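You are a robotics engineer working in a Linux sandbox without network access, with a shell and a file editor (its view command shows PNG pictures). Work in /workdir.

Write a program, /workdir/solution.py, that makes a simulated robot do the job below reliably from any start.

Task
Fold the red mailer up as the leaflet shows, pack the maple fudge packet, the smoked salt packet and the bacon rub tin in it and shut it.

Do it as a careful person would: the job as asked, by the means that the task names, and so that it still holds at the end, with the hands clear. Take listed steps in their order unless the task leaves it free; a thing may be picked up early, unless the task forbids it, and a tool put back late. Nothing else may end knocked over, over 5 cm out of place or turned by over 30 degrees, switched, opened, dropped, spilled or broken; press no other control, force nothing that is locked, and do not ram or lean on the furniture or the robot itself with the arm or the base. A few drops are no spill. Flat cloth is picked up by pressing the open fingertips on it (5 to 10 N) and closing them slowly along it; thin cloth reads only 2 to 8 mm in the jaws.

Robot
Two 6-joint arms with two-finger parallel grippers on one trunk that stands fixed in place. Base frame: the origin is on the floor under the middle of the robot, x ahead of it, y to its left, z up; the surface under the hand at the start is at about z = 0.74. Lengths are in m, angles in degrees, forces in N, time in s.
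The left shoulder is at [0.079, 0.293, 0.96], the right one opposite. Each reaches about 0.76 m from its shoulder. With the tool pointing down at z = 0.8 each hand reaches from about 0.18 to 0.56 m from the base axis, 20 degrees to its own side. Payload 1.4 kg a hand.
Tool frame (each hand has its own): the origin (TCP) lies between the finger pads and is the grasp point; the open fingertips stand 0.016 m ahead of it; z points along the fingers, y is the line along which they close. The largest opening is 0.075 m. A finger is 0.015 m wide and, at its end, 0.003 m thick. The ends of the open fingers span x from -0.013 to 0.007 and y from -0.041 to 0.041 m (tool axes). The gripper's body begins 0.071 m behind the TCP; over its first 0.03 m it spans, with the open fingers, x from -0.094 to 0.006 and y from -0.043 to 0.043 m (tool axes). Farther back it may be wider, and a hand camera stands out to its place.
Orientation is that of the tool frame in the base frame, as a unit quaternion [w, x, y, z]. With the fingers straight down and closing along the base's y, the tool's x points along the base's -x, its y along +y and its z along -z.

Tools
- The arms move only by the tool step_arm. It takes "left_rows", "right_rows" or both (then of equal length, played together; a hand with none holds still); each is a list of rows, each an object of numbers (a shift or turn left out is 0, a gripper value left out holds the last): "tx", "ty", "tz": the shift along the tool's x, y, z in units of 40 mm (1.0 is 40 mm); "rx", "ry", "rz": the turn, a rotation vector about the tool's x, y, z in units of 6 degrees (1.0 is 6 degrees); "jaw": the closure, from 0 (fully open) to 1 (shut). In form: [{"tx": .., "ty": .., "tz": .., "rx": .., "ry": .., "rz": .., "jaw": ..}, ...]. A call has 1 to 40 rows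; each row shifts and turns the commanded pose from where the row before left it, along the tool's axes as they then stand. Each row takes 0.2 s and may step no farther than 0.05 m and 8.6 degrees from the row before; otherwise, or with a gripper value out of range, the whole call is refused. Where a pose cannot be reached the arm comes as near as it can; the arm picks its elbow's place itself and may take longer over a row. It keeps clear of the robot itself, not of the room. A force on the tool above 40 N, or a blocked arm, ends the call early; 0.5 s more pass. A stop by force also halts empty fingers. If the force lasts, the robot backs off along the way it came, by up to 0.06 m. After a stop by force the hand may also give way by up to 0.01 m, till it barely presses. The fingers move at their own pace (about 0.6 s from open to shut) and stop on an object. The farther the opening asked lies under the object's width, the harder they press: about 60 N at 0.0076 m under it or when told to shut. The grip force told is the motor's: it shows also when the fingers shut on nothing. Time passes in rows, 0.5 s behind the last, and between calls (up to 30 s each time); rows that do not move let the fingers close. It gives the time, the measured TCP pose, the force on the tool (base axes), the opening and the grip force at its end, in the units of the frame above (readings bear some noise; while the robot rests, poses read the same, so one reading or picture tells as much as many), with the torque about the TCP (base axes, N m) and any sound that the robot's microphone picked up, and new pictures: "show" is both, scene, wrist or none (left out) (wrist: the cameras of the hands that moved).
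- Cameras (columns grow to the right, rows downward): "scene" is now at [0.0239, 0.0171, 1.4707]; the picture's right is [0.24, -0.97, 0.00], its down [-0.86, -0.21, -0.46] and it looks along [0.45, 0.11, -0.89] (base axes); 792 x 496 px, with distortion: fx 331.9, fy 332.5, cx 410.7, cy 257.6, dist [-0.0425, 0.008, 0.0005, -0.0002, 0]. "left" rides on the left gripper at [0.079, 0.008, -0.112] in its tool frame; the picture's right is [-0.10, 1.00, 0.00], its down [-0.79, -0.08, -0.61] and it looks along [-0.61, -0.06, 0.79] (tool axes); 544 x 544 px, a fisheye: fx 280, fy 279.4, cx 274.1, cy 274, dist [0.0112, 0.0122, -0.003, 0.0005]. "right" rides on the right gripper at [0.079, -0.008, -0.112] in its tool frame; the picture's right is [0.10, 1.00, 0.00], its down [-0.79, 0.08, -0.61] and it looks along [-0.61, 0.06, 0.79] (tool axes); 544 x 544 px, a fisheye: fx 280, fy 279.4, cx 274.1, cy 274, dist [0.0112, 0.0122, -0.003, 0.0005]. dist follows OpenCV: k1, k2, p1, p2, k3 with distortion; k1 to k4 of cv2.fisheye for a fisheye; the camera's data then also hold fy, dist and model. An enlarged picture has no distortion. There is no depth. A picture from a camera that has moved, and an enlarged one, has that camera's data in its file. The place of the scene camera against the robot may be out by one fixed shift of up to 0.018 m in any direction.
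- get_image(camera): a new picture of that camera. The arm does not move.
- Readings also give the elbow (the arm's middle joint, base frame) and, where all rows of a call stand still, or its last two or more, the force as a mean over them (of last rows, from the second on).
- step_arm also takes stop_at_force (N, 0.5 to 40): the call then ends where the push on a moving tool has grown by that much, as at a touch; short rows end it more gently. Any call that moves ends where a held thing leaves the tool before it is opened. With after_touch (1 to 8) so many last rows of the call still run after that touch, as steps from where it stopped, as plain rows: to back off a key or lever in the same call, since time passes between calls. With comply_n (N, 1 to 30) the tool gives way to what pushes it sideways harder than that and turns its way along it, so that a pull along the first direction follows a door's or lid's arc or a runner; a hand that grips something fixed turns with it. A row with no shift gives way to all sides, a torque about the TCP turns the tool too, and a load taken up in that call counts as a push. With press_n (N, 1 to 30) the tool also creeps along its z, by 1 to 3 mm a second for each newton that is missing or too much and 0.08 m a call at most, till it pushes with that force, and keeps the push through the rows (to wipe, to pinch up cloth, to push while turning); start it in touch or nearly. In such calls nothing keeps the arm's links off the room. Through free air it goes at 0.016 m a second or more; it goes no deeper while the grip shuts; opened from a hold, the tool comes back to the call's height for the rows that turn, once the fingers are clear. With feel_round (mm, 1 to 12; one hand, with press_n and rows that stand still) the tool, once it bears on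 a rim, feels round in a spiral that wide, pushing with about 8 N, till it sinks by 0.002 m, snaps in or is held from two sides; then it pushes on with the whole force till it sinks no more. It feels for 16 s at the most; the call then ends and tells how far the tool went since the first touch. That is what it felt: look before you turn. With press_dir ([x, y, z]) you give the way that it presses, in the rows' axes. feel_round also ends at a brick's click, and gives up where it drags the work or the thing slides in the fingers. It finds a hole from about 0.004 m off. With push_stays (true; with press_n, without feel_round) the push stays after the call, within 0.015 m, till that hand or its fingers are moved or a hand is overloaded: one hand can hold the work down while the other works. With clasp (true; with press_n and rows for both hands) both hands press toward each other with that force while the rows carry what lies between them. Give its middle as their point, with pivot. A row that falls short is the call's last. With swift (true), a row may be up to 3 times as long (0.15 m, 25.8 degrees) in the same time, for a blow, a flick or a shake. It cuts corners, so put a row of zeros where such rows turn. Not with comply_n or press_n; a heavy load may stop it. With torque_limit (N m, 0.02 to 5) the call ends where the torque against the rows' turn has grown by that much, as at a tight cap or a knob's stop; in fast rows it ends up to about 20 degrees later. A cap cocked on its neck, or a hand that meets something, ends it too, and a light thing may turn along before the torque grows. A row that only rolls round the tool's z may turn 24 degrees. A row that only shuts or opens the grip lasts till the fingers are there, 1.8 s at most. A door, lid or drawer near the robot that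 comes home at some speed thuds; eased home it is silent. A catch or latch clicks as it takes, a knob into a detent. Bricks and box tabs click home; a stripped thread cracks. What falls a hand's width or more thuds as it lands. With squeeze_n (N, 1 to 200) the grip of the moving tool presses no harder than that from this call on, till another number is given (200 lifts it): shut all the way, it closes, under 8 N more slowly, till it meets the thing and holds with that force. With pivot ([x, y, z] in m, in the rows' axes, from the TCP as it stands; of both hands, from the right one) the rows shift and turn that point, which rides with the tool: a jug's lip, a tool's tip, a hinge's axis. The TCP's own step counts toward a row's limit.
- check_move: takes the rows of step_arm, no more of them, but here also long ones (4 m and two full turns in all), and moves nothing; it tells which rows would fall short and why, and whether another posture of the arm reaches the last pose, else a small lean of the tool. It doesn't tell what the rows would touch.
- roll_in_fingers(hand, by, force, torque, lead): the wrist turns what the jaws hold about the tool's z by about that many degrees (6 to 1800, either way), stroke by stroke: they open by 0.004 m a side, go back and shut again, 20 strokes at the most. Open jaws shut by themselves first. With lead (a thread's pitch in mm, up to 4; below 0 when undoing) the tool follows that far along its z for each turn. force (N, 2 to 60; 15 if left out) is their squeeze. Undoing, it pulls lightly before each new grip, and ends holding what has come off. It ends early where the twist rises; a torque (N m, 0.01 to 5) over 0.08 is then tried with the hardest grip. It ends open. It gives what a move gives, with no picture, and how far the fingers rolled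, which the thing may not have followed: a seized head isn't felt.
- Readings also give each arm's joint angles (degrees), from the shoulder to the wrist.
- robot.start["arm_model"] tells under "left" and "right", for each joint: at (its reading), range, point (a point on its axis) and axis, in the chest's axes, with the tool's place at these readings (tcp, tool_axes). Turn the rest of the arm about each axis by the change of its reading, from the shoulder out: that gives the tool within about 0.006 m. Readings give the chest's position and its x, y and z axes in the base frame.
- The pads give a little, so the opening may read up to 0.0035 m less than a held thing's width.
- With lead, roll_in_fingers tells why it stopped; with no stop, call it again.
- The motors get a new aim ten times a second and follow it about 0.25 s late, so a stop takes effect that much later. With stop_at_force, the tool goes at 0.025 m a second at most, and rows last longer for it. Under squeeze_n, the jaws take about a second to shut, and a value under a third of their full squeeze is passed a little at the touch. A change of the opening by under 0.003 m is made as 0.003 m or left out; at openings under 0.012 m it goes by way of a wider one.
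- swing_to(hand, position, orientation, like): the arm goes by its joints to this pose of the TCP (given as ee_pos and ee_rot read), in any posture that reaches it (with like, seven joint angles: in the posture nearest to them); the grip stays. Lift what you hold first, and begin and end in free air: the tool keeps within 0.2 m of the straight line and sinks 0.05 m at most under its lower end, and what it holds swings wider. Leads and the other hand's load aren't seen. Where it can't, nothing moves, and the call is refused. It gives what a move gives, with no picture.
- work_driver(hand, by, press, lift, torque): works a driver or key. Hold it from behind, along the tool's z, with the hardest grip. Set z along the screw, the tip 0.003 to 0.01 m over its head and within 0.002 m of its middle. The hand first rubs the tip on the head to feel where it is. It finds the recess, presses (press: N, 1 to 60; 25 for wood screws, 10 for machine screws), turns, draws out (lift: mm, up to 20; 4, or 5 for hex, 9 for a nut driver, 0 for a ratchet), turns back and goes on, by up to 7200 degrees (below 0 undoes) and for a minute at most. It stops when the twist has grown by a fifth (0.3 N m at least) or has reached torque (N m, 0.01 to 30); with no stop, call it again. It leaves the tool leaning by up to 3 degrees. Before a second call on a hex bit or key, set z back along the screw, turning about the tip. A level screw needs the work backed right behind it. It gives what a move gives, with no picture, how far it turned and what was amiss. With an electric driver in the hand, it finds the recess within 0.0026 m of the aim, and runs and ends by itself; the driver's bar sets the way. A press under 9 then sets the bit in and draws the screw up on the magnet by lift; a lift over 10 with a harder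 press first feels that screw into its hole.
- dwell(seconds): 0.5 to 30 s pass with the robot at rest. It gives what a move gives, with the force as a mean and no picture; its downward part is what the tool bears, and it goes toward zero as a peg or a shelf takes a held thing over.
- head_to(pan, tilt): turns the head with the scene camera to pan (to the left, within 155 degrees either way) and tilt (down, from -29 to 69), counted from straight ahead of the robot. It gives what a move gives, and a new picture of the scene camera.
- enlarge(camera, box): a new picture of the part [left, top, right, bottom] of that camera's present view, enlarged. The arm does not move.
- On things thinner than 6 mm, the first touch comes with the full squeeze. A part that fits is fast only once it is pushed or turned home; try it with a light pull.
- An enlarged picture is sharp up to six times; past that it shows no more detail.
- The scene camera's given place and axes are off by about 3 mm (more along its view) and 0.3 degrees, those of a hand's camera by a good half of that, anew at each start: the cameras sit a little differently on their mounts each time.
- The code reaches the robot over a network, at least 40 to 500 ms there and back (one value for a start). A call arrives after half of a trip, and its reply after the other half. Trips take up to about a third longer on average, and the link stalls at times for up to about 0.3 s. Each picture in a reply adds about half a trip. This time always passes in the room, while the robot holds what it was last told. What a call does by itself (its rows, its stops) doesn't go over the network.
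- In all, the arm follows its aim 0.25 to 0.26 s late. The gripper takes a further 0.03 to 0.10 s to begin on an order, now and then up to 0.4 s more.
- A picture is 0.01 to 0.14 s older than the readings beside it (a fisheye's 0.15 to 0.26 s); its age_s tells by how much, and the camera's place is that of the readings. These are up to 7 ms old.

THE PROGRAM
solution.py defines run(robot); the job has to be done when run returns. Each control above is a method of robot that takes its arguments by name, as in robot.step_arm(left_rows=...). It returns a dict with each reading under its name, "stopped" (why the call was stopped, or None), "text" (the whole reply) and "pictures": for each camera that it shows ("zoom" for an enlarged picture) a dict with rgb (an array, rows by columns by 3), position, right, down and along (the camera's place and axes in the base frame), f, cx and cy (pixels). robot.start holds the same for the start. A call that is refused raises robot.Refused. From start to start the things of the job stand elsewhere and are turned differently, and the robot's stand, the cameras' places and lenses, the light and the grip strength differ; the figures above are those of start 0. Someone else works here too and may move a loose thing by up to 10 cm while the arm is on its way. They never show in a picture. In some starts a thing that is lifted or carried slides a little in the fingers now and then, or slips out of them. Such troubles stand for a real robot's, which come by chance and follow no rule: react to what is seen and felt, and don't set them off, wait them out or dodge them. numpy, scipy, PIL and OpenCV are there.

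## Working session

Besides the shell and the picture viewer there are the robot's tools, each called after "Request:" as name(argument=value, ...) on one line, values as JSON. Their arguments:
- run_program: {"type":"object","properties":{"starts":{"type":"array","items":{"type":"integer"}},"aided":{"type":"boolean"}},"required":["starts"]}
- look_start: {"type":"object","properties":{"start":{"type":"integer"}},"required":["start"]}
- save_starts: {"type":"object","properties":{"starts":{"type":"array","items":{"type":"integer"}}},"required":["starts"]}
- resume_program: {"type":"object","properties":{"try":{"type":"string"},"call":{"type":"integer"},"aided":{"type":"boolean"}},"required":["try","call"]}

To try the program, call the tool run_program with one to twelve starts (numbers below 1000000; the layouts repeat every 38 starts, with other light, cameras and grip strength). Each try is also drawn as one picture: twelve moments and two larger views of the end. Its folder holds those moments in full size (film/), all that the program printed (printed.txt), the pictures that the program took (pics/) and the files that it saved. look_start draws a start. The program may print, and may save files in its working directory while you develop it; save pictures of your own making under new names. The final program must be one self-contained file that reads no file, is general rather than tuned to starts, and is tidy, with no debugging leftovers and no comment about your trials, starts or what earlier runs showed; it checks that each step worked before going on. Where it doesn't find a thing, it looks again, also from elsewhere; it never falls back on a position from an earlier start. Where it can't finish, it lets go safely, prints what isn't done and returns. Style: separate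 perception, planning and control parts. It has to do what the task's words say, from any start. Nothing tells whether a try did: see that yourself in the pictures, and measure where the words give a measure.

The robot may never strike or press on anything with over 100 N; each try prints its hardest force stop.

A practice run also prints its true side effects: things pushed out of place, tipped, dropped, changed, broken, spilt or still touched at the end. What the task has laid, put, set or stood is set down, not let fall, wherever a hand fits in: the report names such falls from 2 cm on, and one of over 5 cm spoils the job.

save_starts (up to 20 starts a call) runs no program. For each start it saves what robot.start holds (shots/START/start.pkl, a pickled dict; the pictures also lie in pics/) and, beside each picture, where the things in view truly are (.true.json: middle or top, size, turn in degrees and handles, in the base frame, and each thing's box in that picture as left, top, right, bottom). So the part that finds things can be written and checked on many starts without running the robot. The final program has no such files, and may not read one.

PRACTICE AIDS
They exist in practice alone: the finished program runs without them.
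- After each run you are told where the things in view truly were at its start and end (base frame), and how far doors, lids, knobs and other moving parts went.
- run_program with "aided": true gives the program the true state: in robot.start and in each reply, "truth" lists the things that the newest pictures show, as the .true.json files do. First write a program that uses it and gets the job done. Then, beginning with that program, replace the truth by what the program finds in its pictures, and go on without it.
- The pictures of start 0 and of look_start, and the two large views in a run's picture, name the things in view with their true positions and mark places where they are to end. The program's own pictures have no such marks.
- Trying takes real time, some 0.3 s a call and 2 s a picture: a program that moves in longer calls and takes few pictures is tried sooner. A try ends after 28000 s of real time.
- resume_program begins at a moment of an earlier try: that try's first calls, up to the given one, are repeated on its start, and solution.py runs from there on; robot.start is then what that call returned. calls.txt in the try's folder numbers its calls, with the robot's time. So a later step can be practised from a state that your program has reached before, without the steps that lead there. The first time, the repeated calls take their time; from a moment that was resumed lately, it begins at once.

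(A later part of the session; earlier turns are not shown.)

```bash
cd /workdir/dev; cat src/60_job.py
```

```text
# ==========================================================================================
# The job
# ==========================================================================================

class Job:
    """The steps of the job. Each is checked in a picture, and tried again till it has worked."""

    MAIN_GRIP = FrontGrip(RIGHT, 32, 32, RIGHT)
    HOLDING_GRIPS = {side: FrontGrip(side, side * 50, 32, side) for side in (LEFT, RIGHT)}

    def __init__(self, robot):
        self.robot, self.body = robot, Body(robot)
        self.sight = Sight(robot, self.body.arms)
        self.hands, self.tracker = Hands(self.body, self.sight), self.sight.tracker
        self.packed, self.tabs_home = [], {LEFT: 0, RIGHT: 0}

    def angle(self, crease):
        return self.tracker.angles[crease]

    def measured(self, crease, *others):
        self.sight.measure(crease, *others)
        return self.angle(crease)

    def achieve(self, aim, done, act, tries=4):
        """Act till `done` tells that the aim is reached."""
        for attempt in range(tries + 1):
            try:
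                if done():
                    return
                if attempt < tries:
                    self.say(aim)  #dev
                    act()
            except Setback as setback:
                print(f"While trying to {aim}: {setback}")
                self.hands.back_off()
        raise Failure(f"could not {aim}")

    # ---------------------------------------------------------------- looking round

    def survey(self):
        for side in (LEFT, RIGHT):
            self.body.travel(SIDE_NAME[side], [Hands.resting_way(side)])
        for pan in (0, 25, -25):
            self.robot.head_to(pan=pan, tilt=62)
            if self.sight.find_mailer(anywhere=True):
                return self.sight.map_table()
        raise Failure("the mailer was not found")

    def find_items(self, items):
        """Look for the items from the head, and for any that is missing from the hands."""
        hands, sight = self.hands, self.sight
        hands.stand_by(*(side for side in (LEFT, RIGHT) if side != hands.holder))
        picture = sight.picture("scene")
        missing = [item for item in items if not sight.find_item(item, picture)]
        for (x, y), side in itertools.product(((330, 380), (440, 200)), (LEFT, RIGHT)):
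            if missing:
                hands.let_go()
                hands.travel(side, Way(Pose((x, -side * y, 220), turn(Z, -90) @ stance(side, 0, 15, -90)), width=OPEN), WORLD)
                picture = sight.picture(SIDE_NAME[side])
                missing = [item for item in missing if not sight.find_item(item, picture)]
                hands.stand_by(side)
        if missing:
            raise Setback(f"the {missing[0].name} was not found")

    # ---------------------------------------------------------------- moving things about

    def move_aside(self, item, zone):
        """Put an item down outside the zone, where it is easy to take."""
        hands, here = self.hands, self.sight.items[item]
        hands.let_go()
        plan = parking(hands.room(item), self.sight, item, zone)
        if plan is None:
            shift = vec(430, np.sign(here.p[1]) * 330, 0) - here.p
            return hands.drag(here.p + Item.HEIGHT * Z, shift * min(1.0, 90 / norm(shift)))
        grasp, place = plan
        self.say(f"park {item.name} {here.p} {here.yaw:.0f} -> {place.p} {place.yaw:.0f}")  #dev
        hands.pick_up(item, grasp)
        hands.set_down(item, grasp, place, 40, 24)

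    def clear(self, zone):
        """Take the items out of a zone."""
        distances = BENCH.distances(BENCH.mask(zone))

        def in_the_way():
            places = self.sight.items
            return [item for item in ITEMS if distances[BENCH.cells(places[item](item.outline))].min() < 14]

        def is_clear():
            self.find_items(ITEMS)
            return not in_the_way()

        self.achieve("clear the table", is_clear, lambda: self.move_aside(in_the_way()[0], zone), 9)

    def flat_place(self):
        return working_place(self.sight.table, -112, FLAT_ZONE)

    def box_place(self):
        return working_place(self.sight.table, -90, BOX_ZONE)

    def make_room(self, goal):
        """Clear the items off the mailer's way to a place."""
        zone = swept(self.tracker, route(self.sight.table, self.tracker.place, goal)) + list(map(self.box_place(), BOX_ZONE))
        self.clear(zone + list(map(self.flat_place(), FLAT_ZONE)) if self.angle("back wall") < 60 else zone)

    def shift_mailer(self, goal, last_grip):
        """Slide the mailer by its front wall to a place. It ends held with the last grip."""
        hands = self.hands
        for _ in range(6):
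            self.make_room(goal)
            grip, places = farthest_carry(self.body.arms, route(self.sight.table, self.tracker.place, goal), last_grip)
            hands.pinch(grip)
            if norm(self.tracker.place.p - places[0].p) < 30:
                ways = [slack(grip.pinch(90), 6 * Z).seen_from(place) for place in places]
                self.tracker.expect_place(places[len(places) // 2], 40, 15)
                hands.move(grip.side, ways + [grip.pinch(90).seen_from(places[-1])], WORLD, step=16, swing=4, rest=2)
                self.tracker.expect_place(places[-1], 6, 3)
                self.say(f"carried {grip.side} {grip.x} {len(places)} to {places[-1].p} {places[-1].yaw:.0f}")  #dev
                if grip is last_grip and norm(places[-1].twist_to(goal)) < 1e-3:
                    return self.sight.measure()
            hands.let_go()
            self.sight.measure("front wall")
        raise Setback("the mailer could not be brought to its place")

    # ---------------------------------------------------------------- front and back wall

    def raise_front_wall(self):
        """Work the flat front wall up with one hand, in bites that each take a deeper hold of it."""
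        hands, roll, down, forward = self.hands, 28, 23, 7
        self.make_room(self.flat_place())
        grip, ease = biting_grip(self.body.arms, self.tracker.place)
        self.say(f"bite grip {grip.side} {grip.x} ease {ease:.0f}")  #dev
        if ease < 5:
            middle = self.tracker.place(BLANK_MIDDLE.p + CARD * Z)
            return hands.drag(middle, 55 * unit(self.flat_place()(BLANK_MIDDLE.p + CARD * Z) - middle))
        side = grip.side
        hands.come_to(side, slack(grip.bite(0), 90 * Z, OPEN))
        for _ in range(6):
            hands.move(side, [slack(grip.bite(0), (25 + self.angle("front wall") / 2) * Z, OPEN)], rest=2)
            self.sight.look(SIDE_NAME[side])
            first = self.angle("front wall")
            self.say(f"bite {first:.1f}")  #dev
            if first > 45:
                break
            span = 66 * cos(first)
            hands.move(side, [slack(grip.bite(0), 6 * Z), grip.bite(0), grip.bite(0, OPEN, down, 0, -2)], step=8, rest=2)
            hands.move(side, [grip.bite(0, span + 2, down, forward, -1, span - 8)], rest=4, squeeze_n=18)
            hands.move(side, [grip.bite(angle, span, down, forward * (1 - angle / 40), min(5.5, 2 * angle))
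                              for angle in (1, 2, 3.5, 6, 9, 13, 18, 23, roll)])
            climb = grip.climb(first, roll, 14) if first > 5 else []
            if climb:
                hands.move(side, climb, rest=2, squeeze_n=200)
            self.body.wait(3)
            hands.move(side, [slack(way, width=min(way.width + 30, OPEN)) for way in climb[::-2]]
                       + [grip.bite(angle, width=OPEN) for angle in (24, 12, 2)], step=20, rest=0, squeeze_n=200)
            self.tracker.expect_angle("front wall", float(np.interp(first, [0, 10, 21], [10, 25, 62])), 9)
        hands.withdraw(side, 50 * Z)
        hands.stand_by(side)

    def crease_front_wall(self):
        """Bend the front wall well past upright, so that it stays up."""
        grip = self.MAIN_GRIP
        self.hands.move(RIGHT, [grip.pinch(angle, 6) for angle in steps(90, 146, 8)], rest=2)
        self.note("overbent")  #dev
        self.body.wait(8)
        self.hands.move(RIGHT, [grip.pinch(angle, 3) for angle in (130, 115, 100, 90)], swing=7, rest=2)
        self.sight.measure()

    def start_back_wall(self):
        """Tip the bottom up by the front wall, while the other hand holds the back wall down."""
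        hands, grip = self.hands, self.MAIN_GRIP
        self.shift_mailer(self.flat_place(), grip)
        self.crease_front_wall()
        hands.press(LEFT, (-66, 74), stance(LEFT, 30, 0, 0), 19)

        def tipped(angle, lift):
            way = grip.pinch(90 - angle / 6, -lift)
            return way.seen_from(Pose.hinged(PANELS["back wall"].hinge, -X, angle))

        hands.move(RIGHT, [tipped(angle, 3) for angle in steps(0, 34, 6)], rest=2)
        self.note("tipped")  #dev
        self.body.wait(6)
        hands.move(RIGHT, [tipped(angle, 0) for angle in (24, 12)], rest=0)
        hands.withdraw(LEFT, 50 * Z, 60 * Z - 50 * X)
        self.tracker.expect_angle("back wall", 9, 5)
        self.tracker.tipped = True
        hands.let_go()
        hands.stand_by(LEFT)

    def lift_back_wall(self):
        """Wedge a finger under the lid's wing and lift it, while the other hand holds the bottom."""
        hands, last = self.hands, 86
        hands.press(LEFT, (-45, -4), stance(LEFT, 15, 15, 0), 18)
        self.sight.measure()

        def way(angle):
            R = stance(RIGHT, *between({13: (54, 0, -90), 30: (58, -5, -90), 60: (58, -20, -90)}, angle))
            return push("right lid wing", {"back wall": angle}, (118, 186), R, crease="back wall")

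        floor = standing_on(vec(118, 188, 1), way(0).pose.R)
        hands.come_to(RIGHT, Way(floor.shifted(50 * X + 50 * Z), width=0))
        hands.move(RIGHT, [Way(floor.shifted(45 * X + 10 * Z)), Way(floor.shifted(35 * X + 2 * Z)), Way(floor, -2 * X)]
                   + [way(angle) for angle in steps(16, last, 7)], step=9, rest=2)
        self.note("lifted")  #dev
        self.body.wait(6)
        hands.move(RIGHT, [slack(way(angle)) for angle in steps(last, 42, 15)], step=16, rest=0)
        hands.withdraw(RIGHT, 50 * X, 80 * Z + 20 * X)
        hands.withdraw(LEFT, 80 * Z, 40 * Z - 80 * X)
        self.tracker.expect_angle("back wall", 42, 8)
        self.tracker.expect_angle("right lid wing", 10, 6)
        hands.stand_by(RIGHT, LEFT)

    def crease_back_wall(self):
        """Push the lid over till the back wall is well past upright, while the other hand holds a side."""
        hands, last = self.hands, 156
        hands.press(LEFT, (-200, 10), stance(LEFT, 20, 15, -70), 22)

        def way(angle):
            x, y, *lean = between({70: (64, 250, 55, 0), 86: (45, 245, 45, -10), 100: (25, 206, 35, -15),
                                   118: (25, 172, 25, -15), 130: (25, 135, 20, -12), 140: (25, 108, 20, -10)}, angle)
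            name = "tuck flap" if y > 229 else "lid" if y > 119 else "back wall"
            return push(name, {"back wall": angle}, (x, y), stance(RIGHT, *lean, -90), crease="back wall")

        first = self.angle("back wall")
        begin = slack(way(first), -14 * unit(way(first).force), 0)
        hands.travel(RIGHT, slack(begin, 50 * X + 10 * Z))
        hands.move(RIGHT, [begin] + [way(angle) for angle in steps(first, last, 4)], step=12, rest=2)
        self.note("pushed")  #dev
        self.body.wait(8)
        hands.move(RIGHT, [slack(way(angle)) for angle in steps(last, 78, 12)], step=18, rest=0)
        hands.withdraw(RIGHT, 50 * Z + 30 * X)
        hands.withdraw(LEFT, 90 * Z)
        for name, angle in (("back wall", 86), ("front wall", 75), ("lid", 5), ("left back ear", -12), ("right back ear", -12)):
            self.tracker.expect_angle(name, angle, 7)
        hands.stand_by(RIGHT, LEFT)

    def fold_front_wall(self):
        self.achieve("raise the front wall", lambda: self.measured("front wall") > 42, self.raise_front_wall, 6)

    def fold_back_wall(self):
        def act():
            angle = self.angle("back wall")
            step = self.start_back_wall if angle < 5 else self.lift_back_wall if angle < 30 else self.crease_back_wall
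            step()

        self.achieve("raise the back wall", lambda: self.measured("back wall", "front wall") > 74, act, 8)

    # ---------------------------------------------------------------- ears and sides

    def hold_for(self, side):
        """Have the mailer at its place, with the other hand holding it while this side is worked on."""
        grip, goal = self.HOLDING_GRIPS[-side], self.box_place()
        if self.hands.grip != grip:
            self.hands.let_go()
            self.sight.measure("front wall")
            twist = self.tracker.place.twist_to(goal)
            if norm(twist[:3]) > 22 or np.degrees(norm(twist[3:])) > 6:
                self.shift_mailer(goal, grip)
            else:
                self.make_room(goal)
        self.hands.pinch(grip, 10)

    def swing_ear(self, side, wall):
        hands, name = self.hands, part(side, f"{wall} ear")
        self.hold_for(side)
        flat = wall == "back" and self.angle(name) < 40
        stances, last = EAR_STANCES["back, flat" if flat else wall], 102 if flat else 156

        def way(angle):
            return ear_way(side, wall, stances, self.tracker.angles, angle)

        def clear_of_ear(angle):
            return slack(way(angle), -12 * unit(way(angle).force), 0)

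        aside, first = side * 45 * X if wall == "back" else side * 15 * X + 50 * Z, self.angle(name)
        hands.come_to(side, slack(clear_of_ear(first), aside + 30 * Z))
        hands.move(side, [slack(clear_of_ear(first), aside), clear_of_ear(first)]
                   + [way(angle) for angle in steps(first, last, 10)], step=10, rest=2)
        self.body.wait(3)
        rest = 0.58 * last
        hands.move(side, [slack(way(angle)) for angle in steps(last, rest - 15, 20)], step=16, rest=0)
        hands.withdraw(side, side * 45 * X + 10 * Z, side * 15 * X + 50 * Z)
        self.tracker.expect_angle(name, rest, 8)
        self.tracker.expect_angle("back wall", self.angle("back wall"), 5)

    def fold_ears(self, side):
        for wall in ("back", "front"):
            name = part(side, f"{wall} ear")
            self.achieve(f"turn the {name} in", lambda: self.measured(name) > 80, lambda: self.swing_ear(side, wall), 5)
        self.hands.stand_by(side)

    def right_back_wall(self, side):
        """Push the lid's wing from behind till the back wall stands upright."""
        def way(angle):
            return push(part(side, "lid wing"), {**self.tracker.angles, "back wall": angle}, (side * 118, 186),
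                        stance(side, 50, 0, -90), crease="back wall", effort=0.2)

        self.hold_for(side)
        first = self.angle("back wall") - 8
        self.hands.travel(side, slack(way(first), side * 50 * X, 0))
        self.hands.move(side, [way(angle) for angle in steps(first, 96, 6)], rest=3)
        self.hands.move(side, [slack(way(first + 4))], rest=0)
        self.hands.withdraw(side, side * 60 * X)
        self.tracker.expect_angle("back wall", 87, 4)

    def raise_outer_wall(self, side):
        """Tip the mailer so that a finger gets under the side's far end, and lift that upright."""
        hands, grip = self.hands, self.HOLDING_GRIPS[-side]
        floor = Way(standing_on(vec(side * 216, -8, 1.5), outer_wall_way(side, 0).pose.R), width=0)
        hands.come_to(side, slack(floor, side * 45 * X + 45 * Z))
        hands.move(-side, [grip.pinch(86).seen_from(Pose.hinged(-side * 230 * X, -side * Y, 5))], rest=2)
        hands.move(side, [slack(floor, side * 42 * X + 10 * Z), slack(floor, side * 28 * X), floor], step=9)
        hands.move(-side, [grip.pinch(86), grip.pinch(86, 15)], step=8)
        self.note("wedged")  #dev
        hands.move(side, [outer_wall_way(side, angle) for angle in steps(14, 90, 8)], rest=2)
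        self.note("outer up")  #dev

    def roll_inner_wall(self, side):
        hands = self.hands
        hands.move(side, [roll_way(side, 90, roll) for roll in steps(0, 100, 10)], step=9)
        self.note("half rolled")  #dev
        for roll in (115, 130, 145, 160, 175):
            hands.nudge(side, roll_way(side, 90, roll))
        self.note("rolled")  #dev
        for name, angle in (("outer wall", 90), ("wall top", 84), ("inner wall", 96), ("front ear", 90), ("back ear", 90)):
            self.tracker.expect_angle(part(side, name), angle, 2)

    def seat_tabs(self, side):
        """Squeeze the rolled wall together, and stroke its inner half down till the tabs click home."""
        hands, before = self.hands, self.body.clicks - self.tabs_home[side]
        for y in (-8, -16, 2):
            hands.nudge(side, seating_way(side, y, 16), rest=6, squeeze_n=40)
            hands.nudge(side, seating_way(side, y, 16), rest=3, squeeze_n=9)
            self.note(f"pinched {hands.arm(side).width:.1f}")  #dev
            for down in (10, 18, 26):
                hands.nudge(side, seating_way(side, y, 10, down), rest=2)
                self.tabs_home[side] = self.body.clicks - before
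                if self.tabs_home[side] >= 2:
                    break
            self.note(f"down {down} {self.tabs_home[side]}")  #dev
            hands.nudge(side, seating_way(side, y, 13), rest=0)
            hands.move(side, [seating_way(side, y, 16, width=18)], rest=2, squeeze_n=200)
            if self.tabs_home[side] >= 2:
                break
        hands.move(side, [seating_way(side, y, 16, width=44)], rest=2)
        hands.withdraw(side, 85 * Z - 35 * Y)

    def fold_side(self, side):
        def act():
            self.hold_for(side)
            if self.measured("back wall") < 84:
                self.right_back_wall(side)
            self.raise_outer_wall(side)
            self.roll_inner_wall(side)
            self.seat_tabs(side)
            self.hands.stand_by(side)

        self.achieve(f"fold the {SIDE_NAME[side]} side", lambda: self.tabs_home[side] >= 2, act, 1)
        self.hands.let_go()

    # ---------------------------------------------------------------- packing

    def lies_in_mailer(self, item):
        x, y, _ = self.tracker.place.inverse()(self.sight.items[item].p)
        return abs(x) < 85 and abs(y) < 50

    def put_in(self, item):
        hands, box = self.hands, self.tracker.place
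        here, room, spot = self.sight.items[item], hands.room(item), SLOTS[item]
        eases = {grasp: min(room.grasp_ease(grasp, here), hands.arm(grasp.side).ease(
            [grasp.way().seen_from(box @ packing_place(item, grasp, spot))])) for grasp in packing_grasps(item)}
        grasp = max(eases, key=eases.get)
        if eases[grasp] < 3:
            return self.move_aside(item, [box(rectangle(-170, 170, -130, 130))])
        hands.pick_up(item, grasp)
        place = packing_place(item, grasp, spot)
        hands.travel(grasp.side, slack(grasp.way().seen_from(place), 84 * Z), held=item)
        self.sight.look(SIDE_NAME[grasp.side])
        hands.set_down(item, grasp, self.tracker.place @ place, 84, 8)

    def pack(self):
        def is_in(item):
            self.find_items([item])
            self.sight.measure()
            self.say(f"{item.name} at {self.tracker.place.inverse()(self.sight.items[item].p)}")  #dev
            return self.lies_in_mailer(item)

        for item in SLOTS:
            self.achieve(f"pack the {item.name}", lambda: is_in(item), lambda: self.put_in(item), 7)

    # ---------------------------------------------------------------- the lid

    def swing_wing(self, side):
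        hands, name, last = self.hands, part(side, "lid wing"), 160
        hands.hold_down(-side)

        def way(angle):
            return wing_way(side, self.tracker.angles, angle)

        def clear_of_wing(angle):
            return slack(way(angle), -14 * unit(way(angle).force), 0)

        first = self.angle(name)
        hands.come_to(side, slack(clear_of_wing(first), side * 45 * X))
        hands.move(side, [clear_of_wing(first)] + [way(angle) for angle in steps(first, last, 10)], step=10, rest=2)
        self.note(f"{name} pushed from {first:.0f}")  #dev
        self.body.wait(4)
        rest = 0.6 * last
        hands.move(side, [slack(way(angle)) for angle in steps(last, rest - 15, 20)], step=16, rest=0)
        hands.withdraw(side, side * 45 * X + 20 * Z)
        self.tracker.expect_angle(name, rest, 8)
        self.tracker.expect_angle("lid", self.angle("lid"), 4)
        hands.stand_by(side)

    def bend_tuck(self, side):
        hands, last = self.hands, 78
        hands.hold_down(-side)

        def way(angle, width=None, back=0.0):
            return tuck_pinch(side, self.tracker.angles, angle, width, back)

        first = self.angle("tuck flap")
        hands.come_to(side, way(first, 50, 70))
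        hands.move(side, [way(first, 50, 35), way(first)], rest=2)
        hands.move(side, [way(first, 0)], rest=3)
        if hands.arm(side).width < 1:
            raise Setback("the tuck flap is not between the fingers")
        torque = X * PANELS["tuck flap"].torque
        hands.move(side, [Way(way(angle).pose, torque=torque) for angle in steps(first, last, 8)], rest=2)
        self.note("tuck bent")  #dev
        self.body.wait(5)
        rest = 0.52 * last
        hands.move(side, [way(angle) for angle in steps(last, rest, 12)] + [way(rest, 40)], rest=1)
        hands.move(side, [way(rest, back=60)], step=16, rest=0)
        self.tracker.expect_angle("tuck flap", rest, 8)
        self.tracker.expect_angle("lid", self.angle("lid"), 4)
        hands.stand_by(side)

    def shut_lid(self, side):
        hands = self.hands
        hands.hold_down(-side)
        lid, rest = self.angle("lid"), self.angle("tuck flap")

        def way(lid, tuck):
            return closing_way(side, self.tracker.angles, lid, tuck, rest)

        behind = vec(0, cos(lid + rest), sin(lid + rest))
        hands.come_to(side, slack(way(lid, rest), 15 * behind + 12 * Z + side * 110 * X))
        hands.move(side, [slack(way(lid, rest), 12 * behind), way(lid, rest)], step=10, rest=0)
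        stages = {0: (lid, rest), 1: (12, rest + 14), 2: (22, 75), 3: (35, 96), 4: (48, 116), 5: (58, 118), 6: (67, 114)}
        for k in range(6):
            hands.move(side, [way(*between(stages, at)) for at in np.linspace(k, k + 1, 5)[1:]], step=8, rest=2)
            self.note(f"closing {stages[k + 1]}")  #dev
        hands.nudge(side, lid_way(side, self.tracker.angles, 68), step=5, rest=2)
        hands.move(side, [lid_way(side, self.tracker.angles, angle, 1.5) for angle in steps(68, 90, 5)]
                   + [lid_way(side, self.tracker.angles, 90, 2.5)], step=8, rest=2)
        self.body.wait(8)
        for name in ("lid", "tuck flap"):
            self.tracker.expect_angle(name, 90, 3)
        hands.withdraw(side, 60 * Z)
        hands.stand_by(side)
        hands.let_go()

    def fold_flaps(self):
        for side in (LEFT, RIGHT):
            name = part(side, "lid wing")
            self.achieve(f"turn the {name} in", lambda: self.measured(name) > 88, lambda: self.swing_wing(side))
        self.achieve("bend the tuck flap", lambda: self.measured("tuck flap") > 28, lambda: self.bend_tuck(RIGHT))

    def shut(self):
        self.achieve("shut the lid", lambda: self.measured("lid") > 84, lambda: self.shut_lid(RIGHT), 1)
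```

```bash
cd /workdir/dev; cat src/45_room.py; cat devtail.py stages.py build.sh
```

```text
# ==========================================================================================
# Planning: grips, places and journeys in the room
# ==========================================================================================

BLANK = np.vstack([points for points, _, _ in EDGE_SAMPLES.values()])
BLANK_MIDDLE = Pose(60 * Y)


def rectangle(left, right, near, far):
    return np.array([(left, near, 0), (right, near, 0), (right, far, 0), (left, far, 0)], float)


def panel_cloud(outline, spacing=12.0):
    """Points all over a panel."""
    points = np.array(list(itertools.product(*(steps(low, high, spacing) for low, high in
                                               zip(outline.min(0) + 1e-3, outline.max(0) - 1e-3)))))
    return points[inside_outline(points, outline)]


PANEL_CLOUDS = {name: panel_cloud(panel.outline) for name, panel in PANELS.items()}

# The table space that the mailer and the hands need while it lies flat, and once its walls stand.
FLAT_ZONE = [convex(BLANK), rectangle(0, 215, 130, 240)]
BOX_ZONE = [rectangle(-285, 285, -70, 110), rectangle(-150, 150, -125, 0)]


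def easiest(arms, options, ways_of):
    """The option whose ways lie farthest from the limits of the arm on its side, and that ease."""
    best, most = None, -np.inf
    for option in options:
        ease = arms[SIDE_NAME[option.side]].ease(ways_of(option), most)
        if ease > most:
            best, most = option, ease
    return best, most


def biting_grip(arms, place):
    """The easiest grip for raising the front wall of a blank at this place, and its ease."""
    def ways_of(grip):
        ways = [grip.pinch(118, 6, 0, 35), grip.bite(0, OPEN, 23, 7, width=OPEN),
                grip.bite(28, 66, 23, 2, 5.5, 66), grip.pinch(90, 0, OPEN, 90)]
        return [way.seen_from(place) for way in ways]

    return easiest(arms, front_grips(), ways_of)


def working_place(table, yaw, zone):
    """The place in front of the robot where the table bears the mailer and leaves the zone free."""
    borne = np.vstack([rectangle(-80, 80, -40, 40), rectangle(-215, 215, -8, 10)])
    rim = np.vstack([np.linspace(polygon, np.roll(polygon, 1, 0), 12).reshape(-1, 3) for polygon in zone])

    def cost(place):
        lack = max(20 - table.room(place(rim)).min(), 0) + np.maximum(12 - table.support(place(borne)), 0).mean()
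        return 10 * lack + abs(place.p[0] - 400) + 2 * abs(place.p[1])

    return min((Pose.flat(x, y, yaw) for x in range(310, 431, 5) for y in range(-60, 61, 20)), key=cost)


def route(table, first, last):
    """Places of the mailer from one to another, on a way that gives room to what stands on the table."""
    twist = (first @ BLANK_MIDDLE).twist_to(last @ BLANK_MIDDLE)
    shares = np.linspace(0, 1, int(max(norm(twist[:3]) / 30, np.degrees(norm(twist[3:])) / 9)) + 2)
    wanted = min(20, *(table.room(place(BLANK)).min() for place in (first, last)))

    def places(bow):
        return [(first @ BLANK_MIDDLE).nudged(twist * share).shifted(bow * min(1, 4 * share, 4 - 4 * share))
                @ BLANK_MIDDLE.inverse() for share in shares]

    def cost(bow):
        lack = max(max(wanted - table.room(place(BLANK)).min(), 50 - table.support(place(BLANK_MIDDLE.p)), 0)
                   for place in places(bow))
        return 20 * lack + norm(bow)

    return places(min((vec(x, y, 0) for x in range(-100, 41, 20) for y in (-60, 0, 60)), key=cost))


def farthest_carry(arms, places, favourite):
    """The grip on the front wall that takes the mailer farthest along these places, and those it gets to."""
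    for count in range(len(places), 1, -1):
        def ways_of(grip):
            return [grip.pinch(90, width=2).seen_from(place) for place in places[:count]] + [
                grip.pinch(90, width=OPEN, height=90).seen_from(place) for place in (places[0], places[count - 1])]

        for grips in ([favourite], front_grips()):
            grip, ease = easiest(arms, grips, ways_of)
            if ease > (2 if count > 2 else -3):
                return grip, places[:count]
    raise Setback("no hand reaches the front wall")


def swept(tracker, places):
    """The polygons that the mailer covers at these places."""
    return [panel(PANELS[name].outline) for place in places for name, panel in tracker.panel_places(place=place).items()]


class Room:
    """What the arms have to keep clear of, as it is seen now."""

    MARGIN, THINGS_HEIGHT = 25.0, 300.0

    def __init__(self, sight, arms, held=None):
        self.arms, self.held = arms, held
        clouds = [place(PANEL_CLOUDS[name]) for name, place in sight.tracker.panel_places().items()]
        clouds += [place(item.outline + Item.HEIGHT * Z) for item, place in sight.items.items() if item is not held]
        foot = BENCH.points[cv2.morphologyEx(sight.table.things, cv2.MORPH_GRADIENT, disc(1)) > 0][::8]
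        clouds += [foot + height * Z for height in steps(0, self.THINGS_HEIGHT, 25)]
        self.points = cKDTree(np.vstack(clouds))

    def clearance(self, arm, q, width):
        """How far an arm in this posture is from everything else."""
        centres, radii = arm.spheres(q, width)
        if self.held:
            centres = np.vstack([centres, arm.forward(q)[0](np.outer([-22, 0, 22], X) - 8 * Z)])
            radii = np.r_[radii, 22, 22, 22]
        other_centres, other_radii = next(other for other in self.arms.values() if other is not arm).spheres()
        other = (np.linalg.norm(centres[:, None] - other_centres, axis=2) - other_radii).min(1)
        return float((np.minimum.reduce([self.points.query(centres)[0], centres[:, 2], other]) - radii).min())

    def journey(self, arm, way):
        """Ways through free air that end in this one: straight there if that is clear, else around."""
        width = max(arm.width, way.width or 0)
        first, last = arm.goal_q, arm.solve(way.pose)[0]
        ends = [self.clearance(arm, q, width) for q in (first, last)]

        def lack(stops):
            legs = list(zip([first] + stops, stops + [last]))
            path = np.vstack([np.linspace(a, b, int(np.degrees(np.abs(b - a).max()) / 3) + 2) for a, b in legs])
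            gone = np.degrees([np.abs(path - q).max(1) for q in (first, last)])
            wanted = np.minimum(self.MARGIN, (np.array(ends)[:, None] - 2 + 0.5 * gone).min(0))
            return max(needed - self.clearance(arm, q, width) for q, needed in zip(path, wanted))

        def aside(pose, shift):
            return arm.solve(pose.shifted(shift))[0]

        outward, best = np.sign(arm.chain.points[0][1]) * Y, (lack([]), [])
        for size, direction in itertools.product((50, 100, 160), (Z, unit(Z - X), unit(Z + outward), outward, -X)):
            if best[0] <= 0:
                break
            leave, arrive = aside(arm.goal, size * direction), aside(way.pose, size * direction)
            for stops in ([arrive], [leave], [leave, arrive]):
                best = min(best, (lack(stops), stops), key=lambda option: max(option[0], 0))
        if best[1] or best[0] > 0: print('   journey', arm.name, len(best[1]), round(best[0]), np.round(ends))  #dev
        return [Way(arm.forward(q)[0]) for q in best[1]] + [way]

    def grasp_ease(self, grasp, place, least=0.0):
        """How easily a hand takes an item at a place in this grasp, or sets it down there."""
        arm, ways = self.arms[SIDE_NAME[grasp.side]], [grasp.way(height, 66).seen_from(place) for height in (0, 55)]
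        ease = arm.ease(ways, least)
        if ease < least:
            return ease
        for way in ways:
            centres, radii = arm.spheres(arm.solve(way.pose)[0], way.width)
            ease = min(ease, 2 * (self.points.query(centres)[0] - radii).min() + 16)
        return ease


def parking(room, sight, item, zone):
    """A grasp for an item and a place outside the zone from where it can be packed later, if there is one."""
    here, table = sight.items[item], sight.table
    grasps = [Grasp(side, heading, lean) for side in (LEFT, RIGHT) for heading in headings(item)
              for lean in (20, 0, -20, 35, 44)]
    eases = {grasp: room.grasp_ease(grasp, here) for grasp in grasps}
    grasps = sorted((grasp for grasp in grasps if eases[grasp] > 0), key=lambda grasp: -min(eases[grasp], 12))[:6]
    spots = BENCH.points[::3, ::3].reshape(-1, 3)
    distances = BENCH.distances(BENCH.mask(zone))
    gaps = [distances[BENCH.cells(spots)] - item.length / 2 - 28,
            table.support(spots) - 42, table.room(spots) - 120]
    gaps += [np.linalg.norm(spots - place.p, axis=1) - 100 for other, place in sight.items.items() if other is not item]
    side, lack = np.sign(here.p[1] - sight.tracker.place.p[1]), np.maximum(-np.min(gaps, 0), 0)
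    cost = 8 * lack + np.linalg.norm(spots - vec(430, side * 350, 0), axis=1)
    order = np.argsort(cost)
    for least, spot in itertools.product((8, 1), spots[order[lack[order] < 10][:120:4]]):
        for grasp, heading in itertools.product(grasps, (180, 155, 205, 130, 230, 90, 270)):
            place = Pose.flat(*spot[:2], heading - grasp.heading)
            if room.grasp_ease(grasp, place, least) >= least and any(
                    room.grasp_ease(later, place, least) >= least for later in packing_grasps(item)):
                return grasp, place
    return None


# ---------------------------------------------------------------- development harness
import os, sys, pickle, time, re, traceback, io
np.set_printoptions(precision=0, suppress=True, linewidth=200)
def variant(): return int(re.search(r'start(\d+)', os.path.basename(os.getcwd())).group(1)) // 38
def abbr(n): return ''.join(w[0] for w in n.split())
class Proxy:
    def __init__(s, robot):
        s._r, s.start, s.Refused, s.calls, s.truth, s.clock = robot, robot.start, robot.Refused, 0, {}, 0
        s._see(robot.start)
    def _see(s, r):
        s.clock = r.get('clock', s.clock)
        if 'left_width' in r: s.last = r
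        if r.get('pictures'): s.fresh = set()
        for t in r.get('truth', []): s.truth[t['name'].replace('red mailer ', '')] = t; s.fresh.add(t['name'].replace('red mailer ', ''))
    fresh = set()
    def __getattr__(s, n):
        f = getattr(s._r, n)
        def g(**kw):
            s.calls += 1; r = f(**kw); s._see(r)
            for l in r['text'].split('\n'):
                if re.search('sound|heard|leant|click|thud', l): print('   TEXT', s.calls, l[:120])
            if r.get('stopped'): print('   STOPPED', s.calls, where(), r['stopped'][:70], r['left_contact_force'], r['right_contact_force'])
            if n in ('get_image', 'enlarge') and JOB:
                J = JOB[0]; d = dict(list(r['pictures'].values())[0]); d['rgb'] = cv2.imencode('.jpg', d['rgb'], [1, 97, cv2.IMWRITE_JPEG_SAMPLING_FACTOR, 0x111111])[1]
                pickle.dump(dict(camera=kw['camera'], data=d, state=state_of(J), truth=dict(s.truth), fresh=s.fresh, where=where()), open(f'p{s.calls:03d}.pkl', 'wb'))
            return r
        return g
def where():
    return '>'.join(f'{f.name}' for f in traceback.extract_stack() if hasattr(Job, f.name) and f.name not in ('achieve', '__init__') or hasattr(Hands, f.name) and f.name != '__init__')[-60:]
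JOB = []; MISSED = {}
def state_of(J):
    o = dict(tipped=J.tracker.tipped, state=J.tracker.state.copy(), cover=J.tracker.cover.copy(), arms={}, calls=J.robot.calls)
    for h, a in J.body.arms.items():
        o['arms'][h] = {k: ((v.p, v.R) if isinstance(v, Pose) else v) for k, v in vars(a).items() if k != 'chain'}
    o['items'] = {i.name: (p.p, p.R) for i, p in J.sight.items.items()}
    return o
def set_state(J, o):
    J.tracker.state, J.tracker.cover, J.robot.calls, J.tracker.tipped = o['state'], o['cover'], o['calls'], o.get('tipped', False)
    for h, a in J.body.arms.items():
        for k, v in o['arms'][h].items(): setattr(a, k, Pose(*v) if isinstance(v, tuple) else v)
    J.sight.items = {i: Pose(*o['items'][i.name]) for i in ITEMS if i.name in o['items']}
    J.sight.table = Table.__new__(Table); vars(J.sight.table).update(o['table']); J.tabs_home = o['tabs']
    J.hands.holder = o['holder']; J.hands.grip = J.HOLDING_GRIPS[o['holder']] if o['grip'] else None
def true_angles(J): return {n: t['now'] for n, t in J.robot.truth.items() if n in PANELS and 'now' in t}
SHOWN = {}
def say(J, tag): print(f'[{J.robot.calls} {J.robot.clock:.0f}s] {tag}')
def changes(J):
    o = []
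    for n, v in sorted(true_angles(J).items(), key=lambda t: CREASES.index(t[0])):
        if abs(v - SHOWN.get(n, 0)) > 2.5: SHOWN[n] = v; o.append(f'{abbr(n)}={v:.0f}')
    m = J.robot.truth.get('red mailer')
    if m:
        now = vec(m['centre'][0] * 1000, m['centre'][1] * 1000, m['yaw'], m['tilt'])
        if np.abs(now - SHOWN.get('place', 0)).max() > 3.5: SHOWN['place'] = now; o.append(f'at{now}')
    return ' '.join(o)
def note(J, tag):
    if J.robot.truth and J.sight.overview and NOTES:
        J.sight.mailer_picture()
        if J.tracker.angles['right inner wall'] > 50 and J.tracker.angles['left inner wall'] > 50:
            J.sight.close_up(J.tracker.place(np.array([[-70, -40, 90], [70, 30, 150.]])))
    P = J.tracker.place; s = ''
    for h, a in J.body.arms.items():
        e = P.R.T @ (a.pose.p - a.goal.p)
        if norm(e) > (13 if a.load[2] < -9 else 6): s += f' {h[0]}err{e}'
    say(J, f'  {tag}: {changes(J)}{s}')
Job.note, Job.say = note, say
_measure = Sight.measure
def measure(s, *creases):
    _measure(s, *creases); J = JOB[0]; T = true_angles(J)
    bad = [f'{abbr(n)}~{J.angle(n):.0f}' + (f'(TRUE {T[n]:.0f})' if n in J.robot.fresh and abs(J.angle(n) - T[n]) > 6 else '') for n in CREASES
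           if n in creases or n in T and n in J.robot.fresh and abs(J.angle(n) - T[n]) > 9]
    c = changes(J)
    if bad or c: say(J, f'  measured {" ".join(bad)}{" tipped" * J.tracker.tipped} | {c}')
Sight.measure = measure
_fit = Tracker.fit
def fit(s, p, *a):
    r = _fit(s, p, *a)
    if s.share < .6: print('   fit', JOB[0].robot.calls, p.camera, round(s.share, 2), where()[-30:])
    return r
Tracker.fit = fit
_solve = Arm.solve
def solve(s, pose, q=None):
    q, m = _solve(s, pose, q)
    if m > 3 and sys._getframe(1).f_code.co_name.startswith('rows') and MISSED.get(JOB[0].robot.calls, 0) + 10 < m + 9:
        MISSED[JOB[0].robot.calls] = m + 30; print('   MISS', s.name, round(m), pose.p.round(), np.degrees(q).round(), where()[-40:])
    return q, m
Arm.solve = solve
def checkpoint(J, name):
    pickle.dump(dict(state_of(J), start={k: v for k, v in J.first.items() if k != 'pictures'}, overview=J.sight.overview.data, truth=J.robot.truth, table=vars(J.sight.table),
                     tabs=J.tabs_home, holder=J.hands.holder, grip=J.hands.grip is not None), open(f'c_{name}.pkl', 'wb'))
    print('===', name, 'call', J.robot.calls)
def run(robot):
    sys.stdout = open('log.txt', 'w', buffering=1); t0 = time.time()
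    robot = Proxy(robot); stages = list(STAGES)
    if RESUME:
        o = pickle.load(open(f'/workdir/runs/{RESUME[0]}/c_{RESUME[1]}.pkl', 'rb')); robot.start = o['start']; robot.truth = o['truth']
    J = Job(robot); J.first = robot.start; JOB.append(J)
    if RESUME:
        set_state(J, o); J.sight.overview = Picture('scene', o['overview'])
        stages = stages[[n for n, f in stages].index(RESUME[1]) + 1:]
    try:
        for n, f in stages:
            f(J); checkpoint(J, n)
            if n == STOP: break
    except Failure as e: print('FAILURE', e)
    except Exception: traceback.print_exc(file=sys.stdout)
    note(J, f'end real {time.time() - t0:.0f} cpu {time.process_time():.0f}')
NOTES=True
STAGES=[('survey',Job.survey),('front',Job.fold_front_wall),('back',Job.fold_back_wall),('ears_r',lambda J:J.fold_ears(RIGHT)),('ears_l',lambda J:J.fold_ears(LEFT)),
 ('side_l',lambda J:J.fold_side(LEFT)),('side_r',lambda J:J.fold_side(RIGHT)),('pack',Job.pack),('flaps',Job.fold_flaps),('shut',Job.shut)]
#!/bin/bash
# build.sh [RUN STAGE|- ] [STOP] : development build
cd /workdir/dev
{ cat src/*.py; cat devtail.py ${STAGEFILE:-stages.py}
if [ -n "$1" ] && [ "$1" != - ]; then echo "RESUME=('$1','$2')"; grep "=== $2 " ../runs/$1/log.txt >&2; else echo RESUME=None; fi; echo "STOP='$3'"; } > ../solution.py
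python -m py_compile ../solution.py
```

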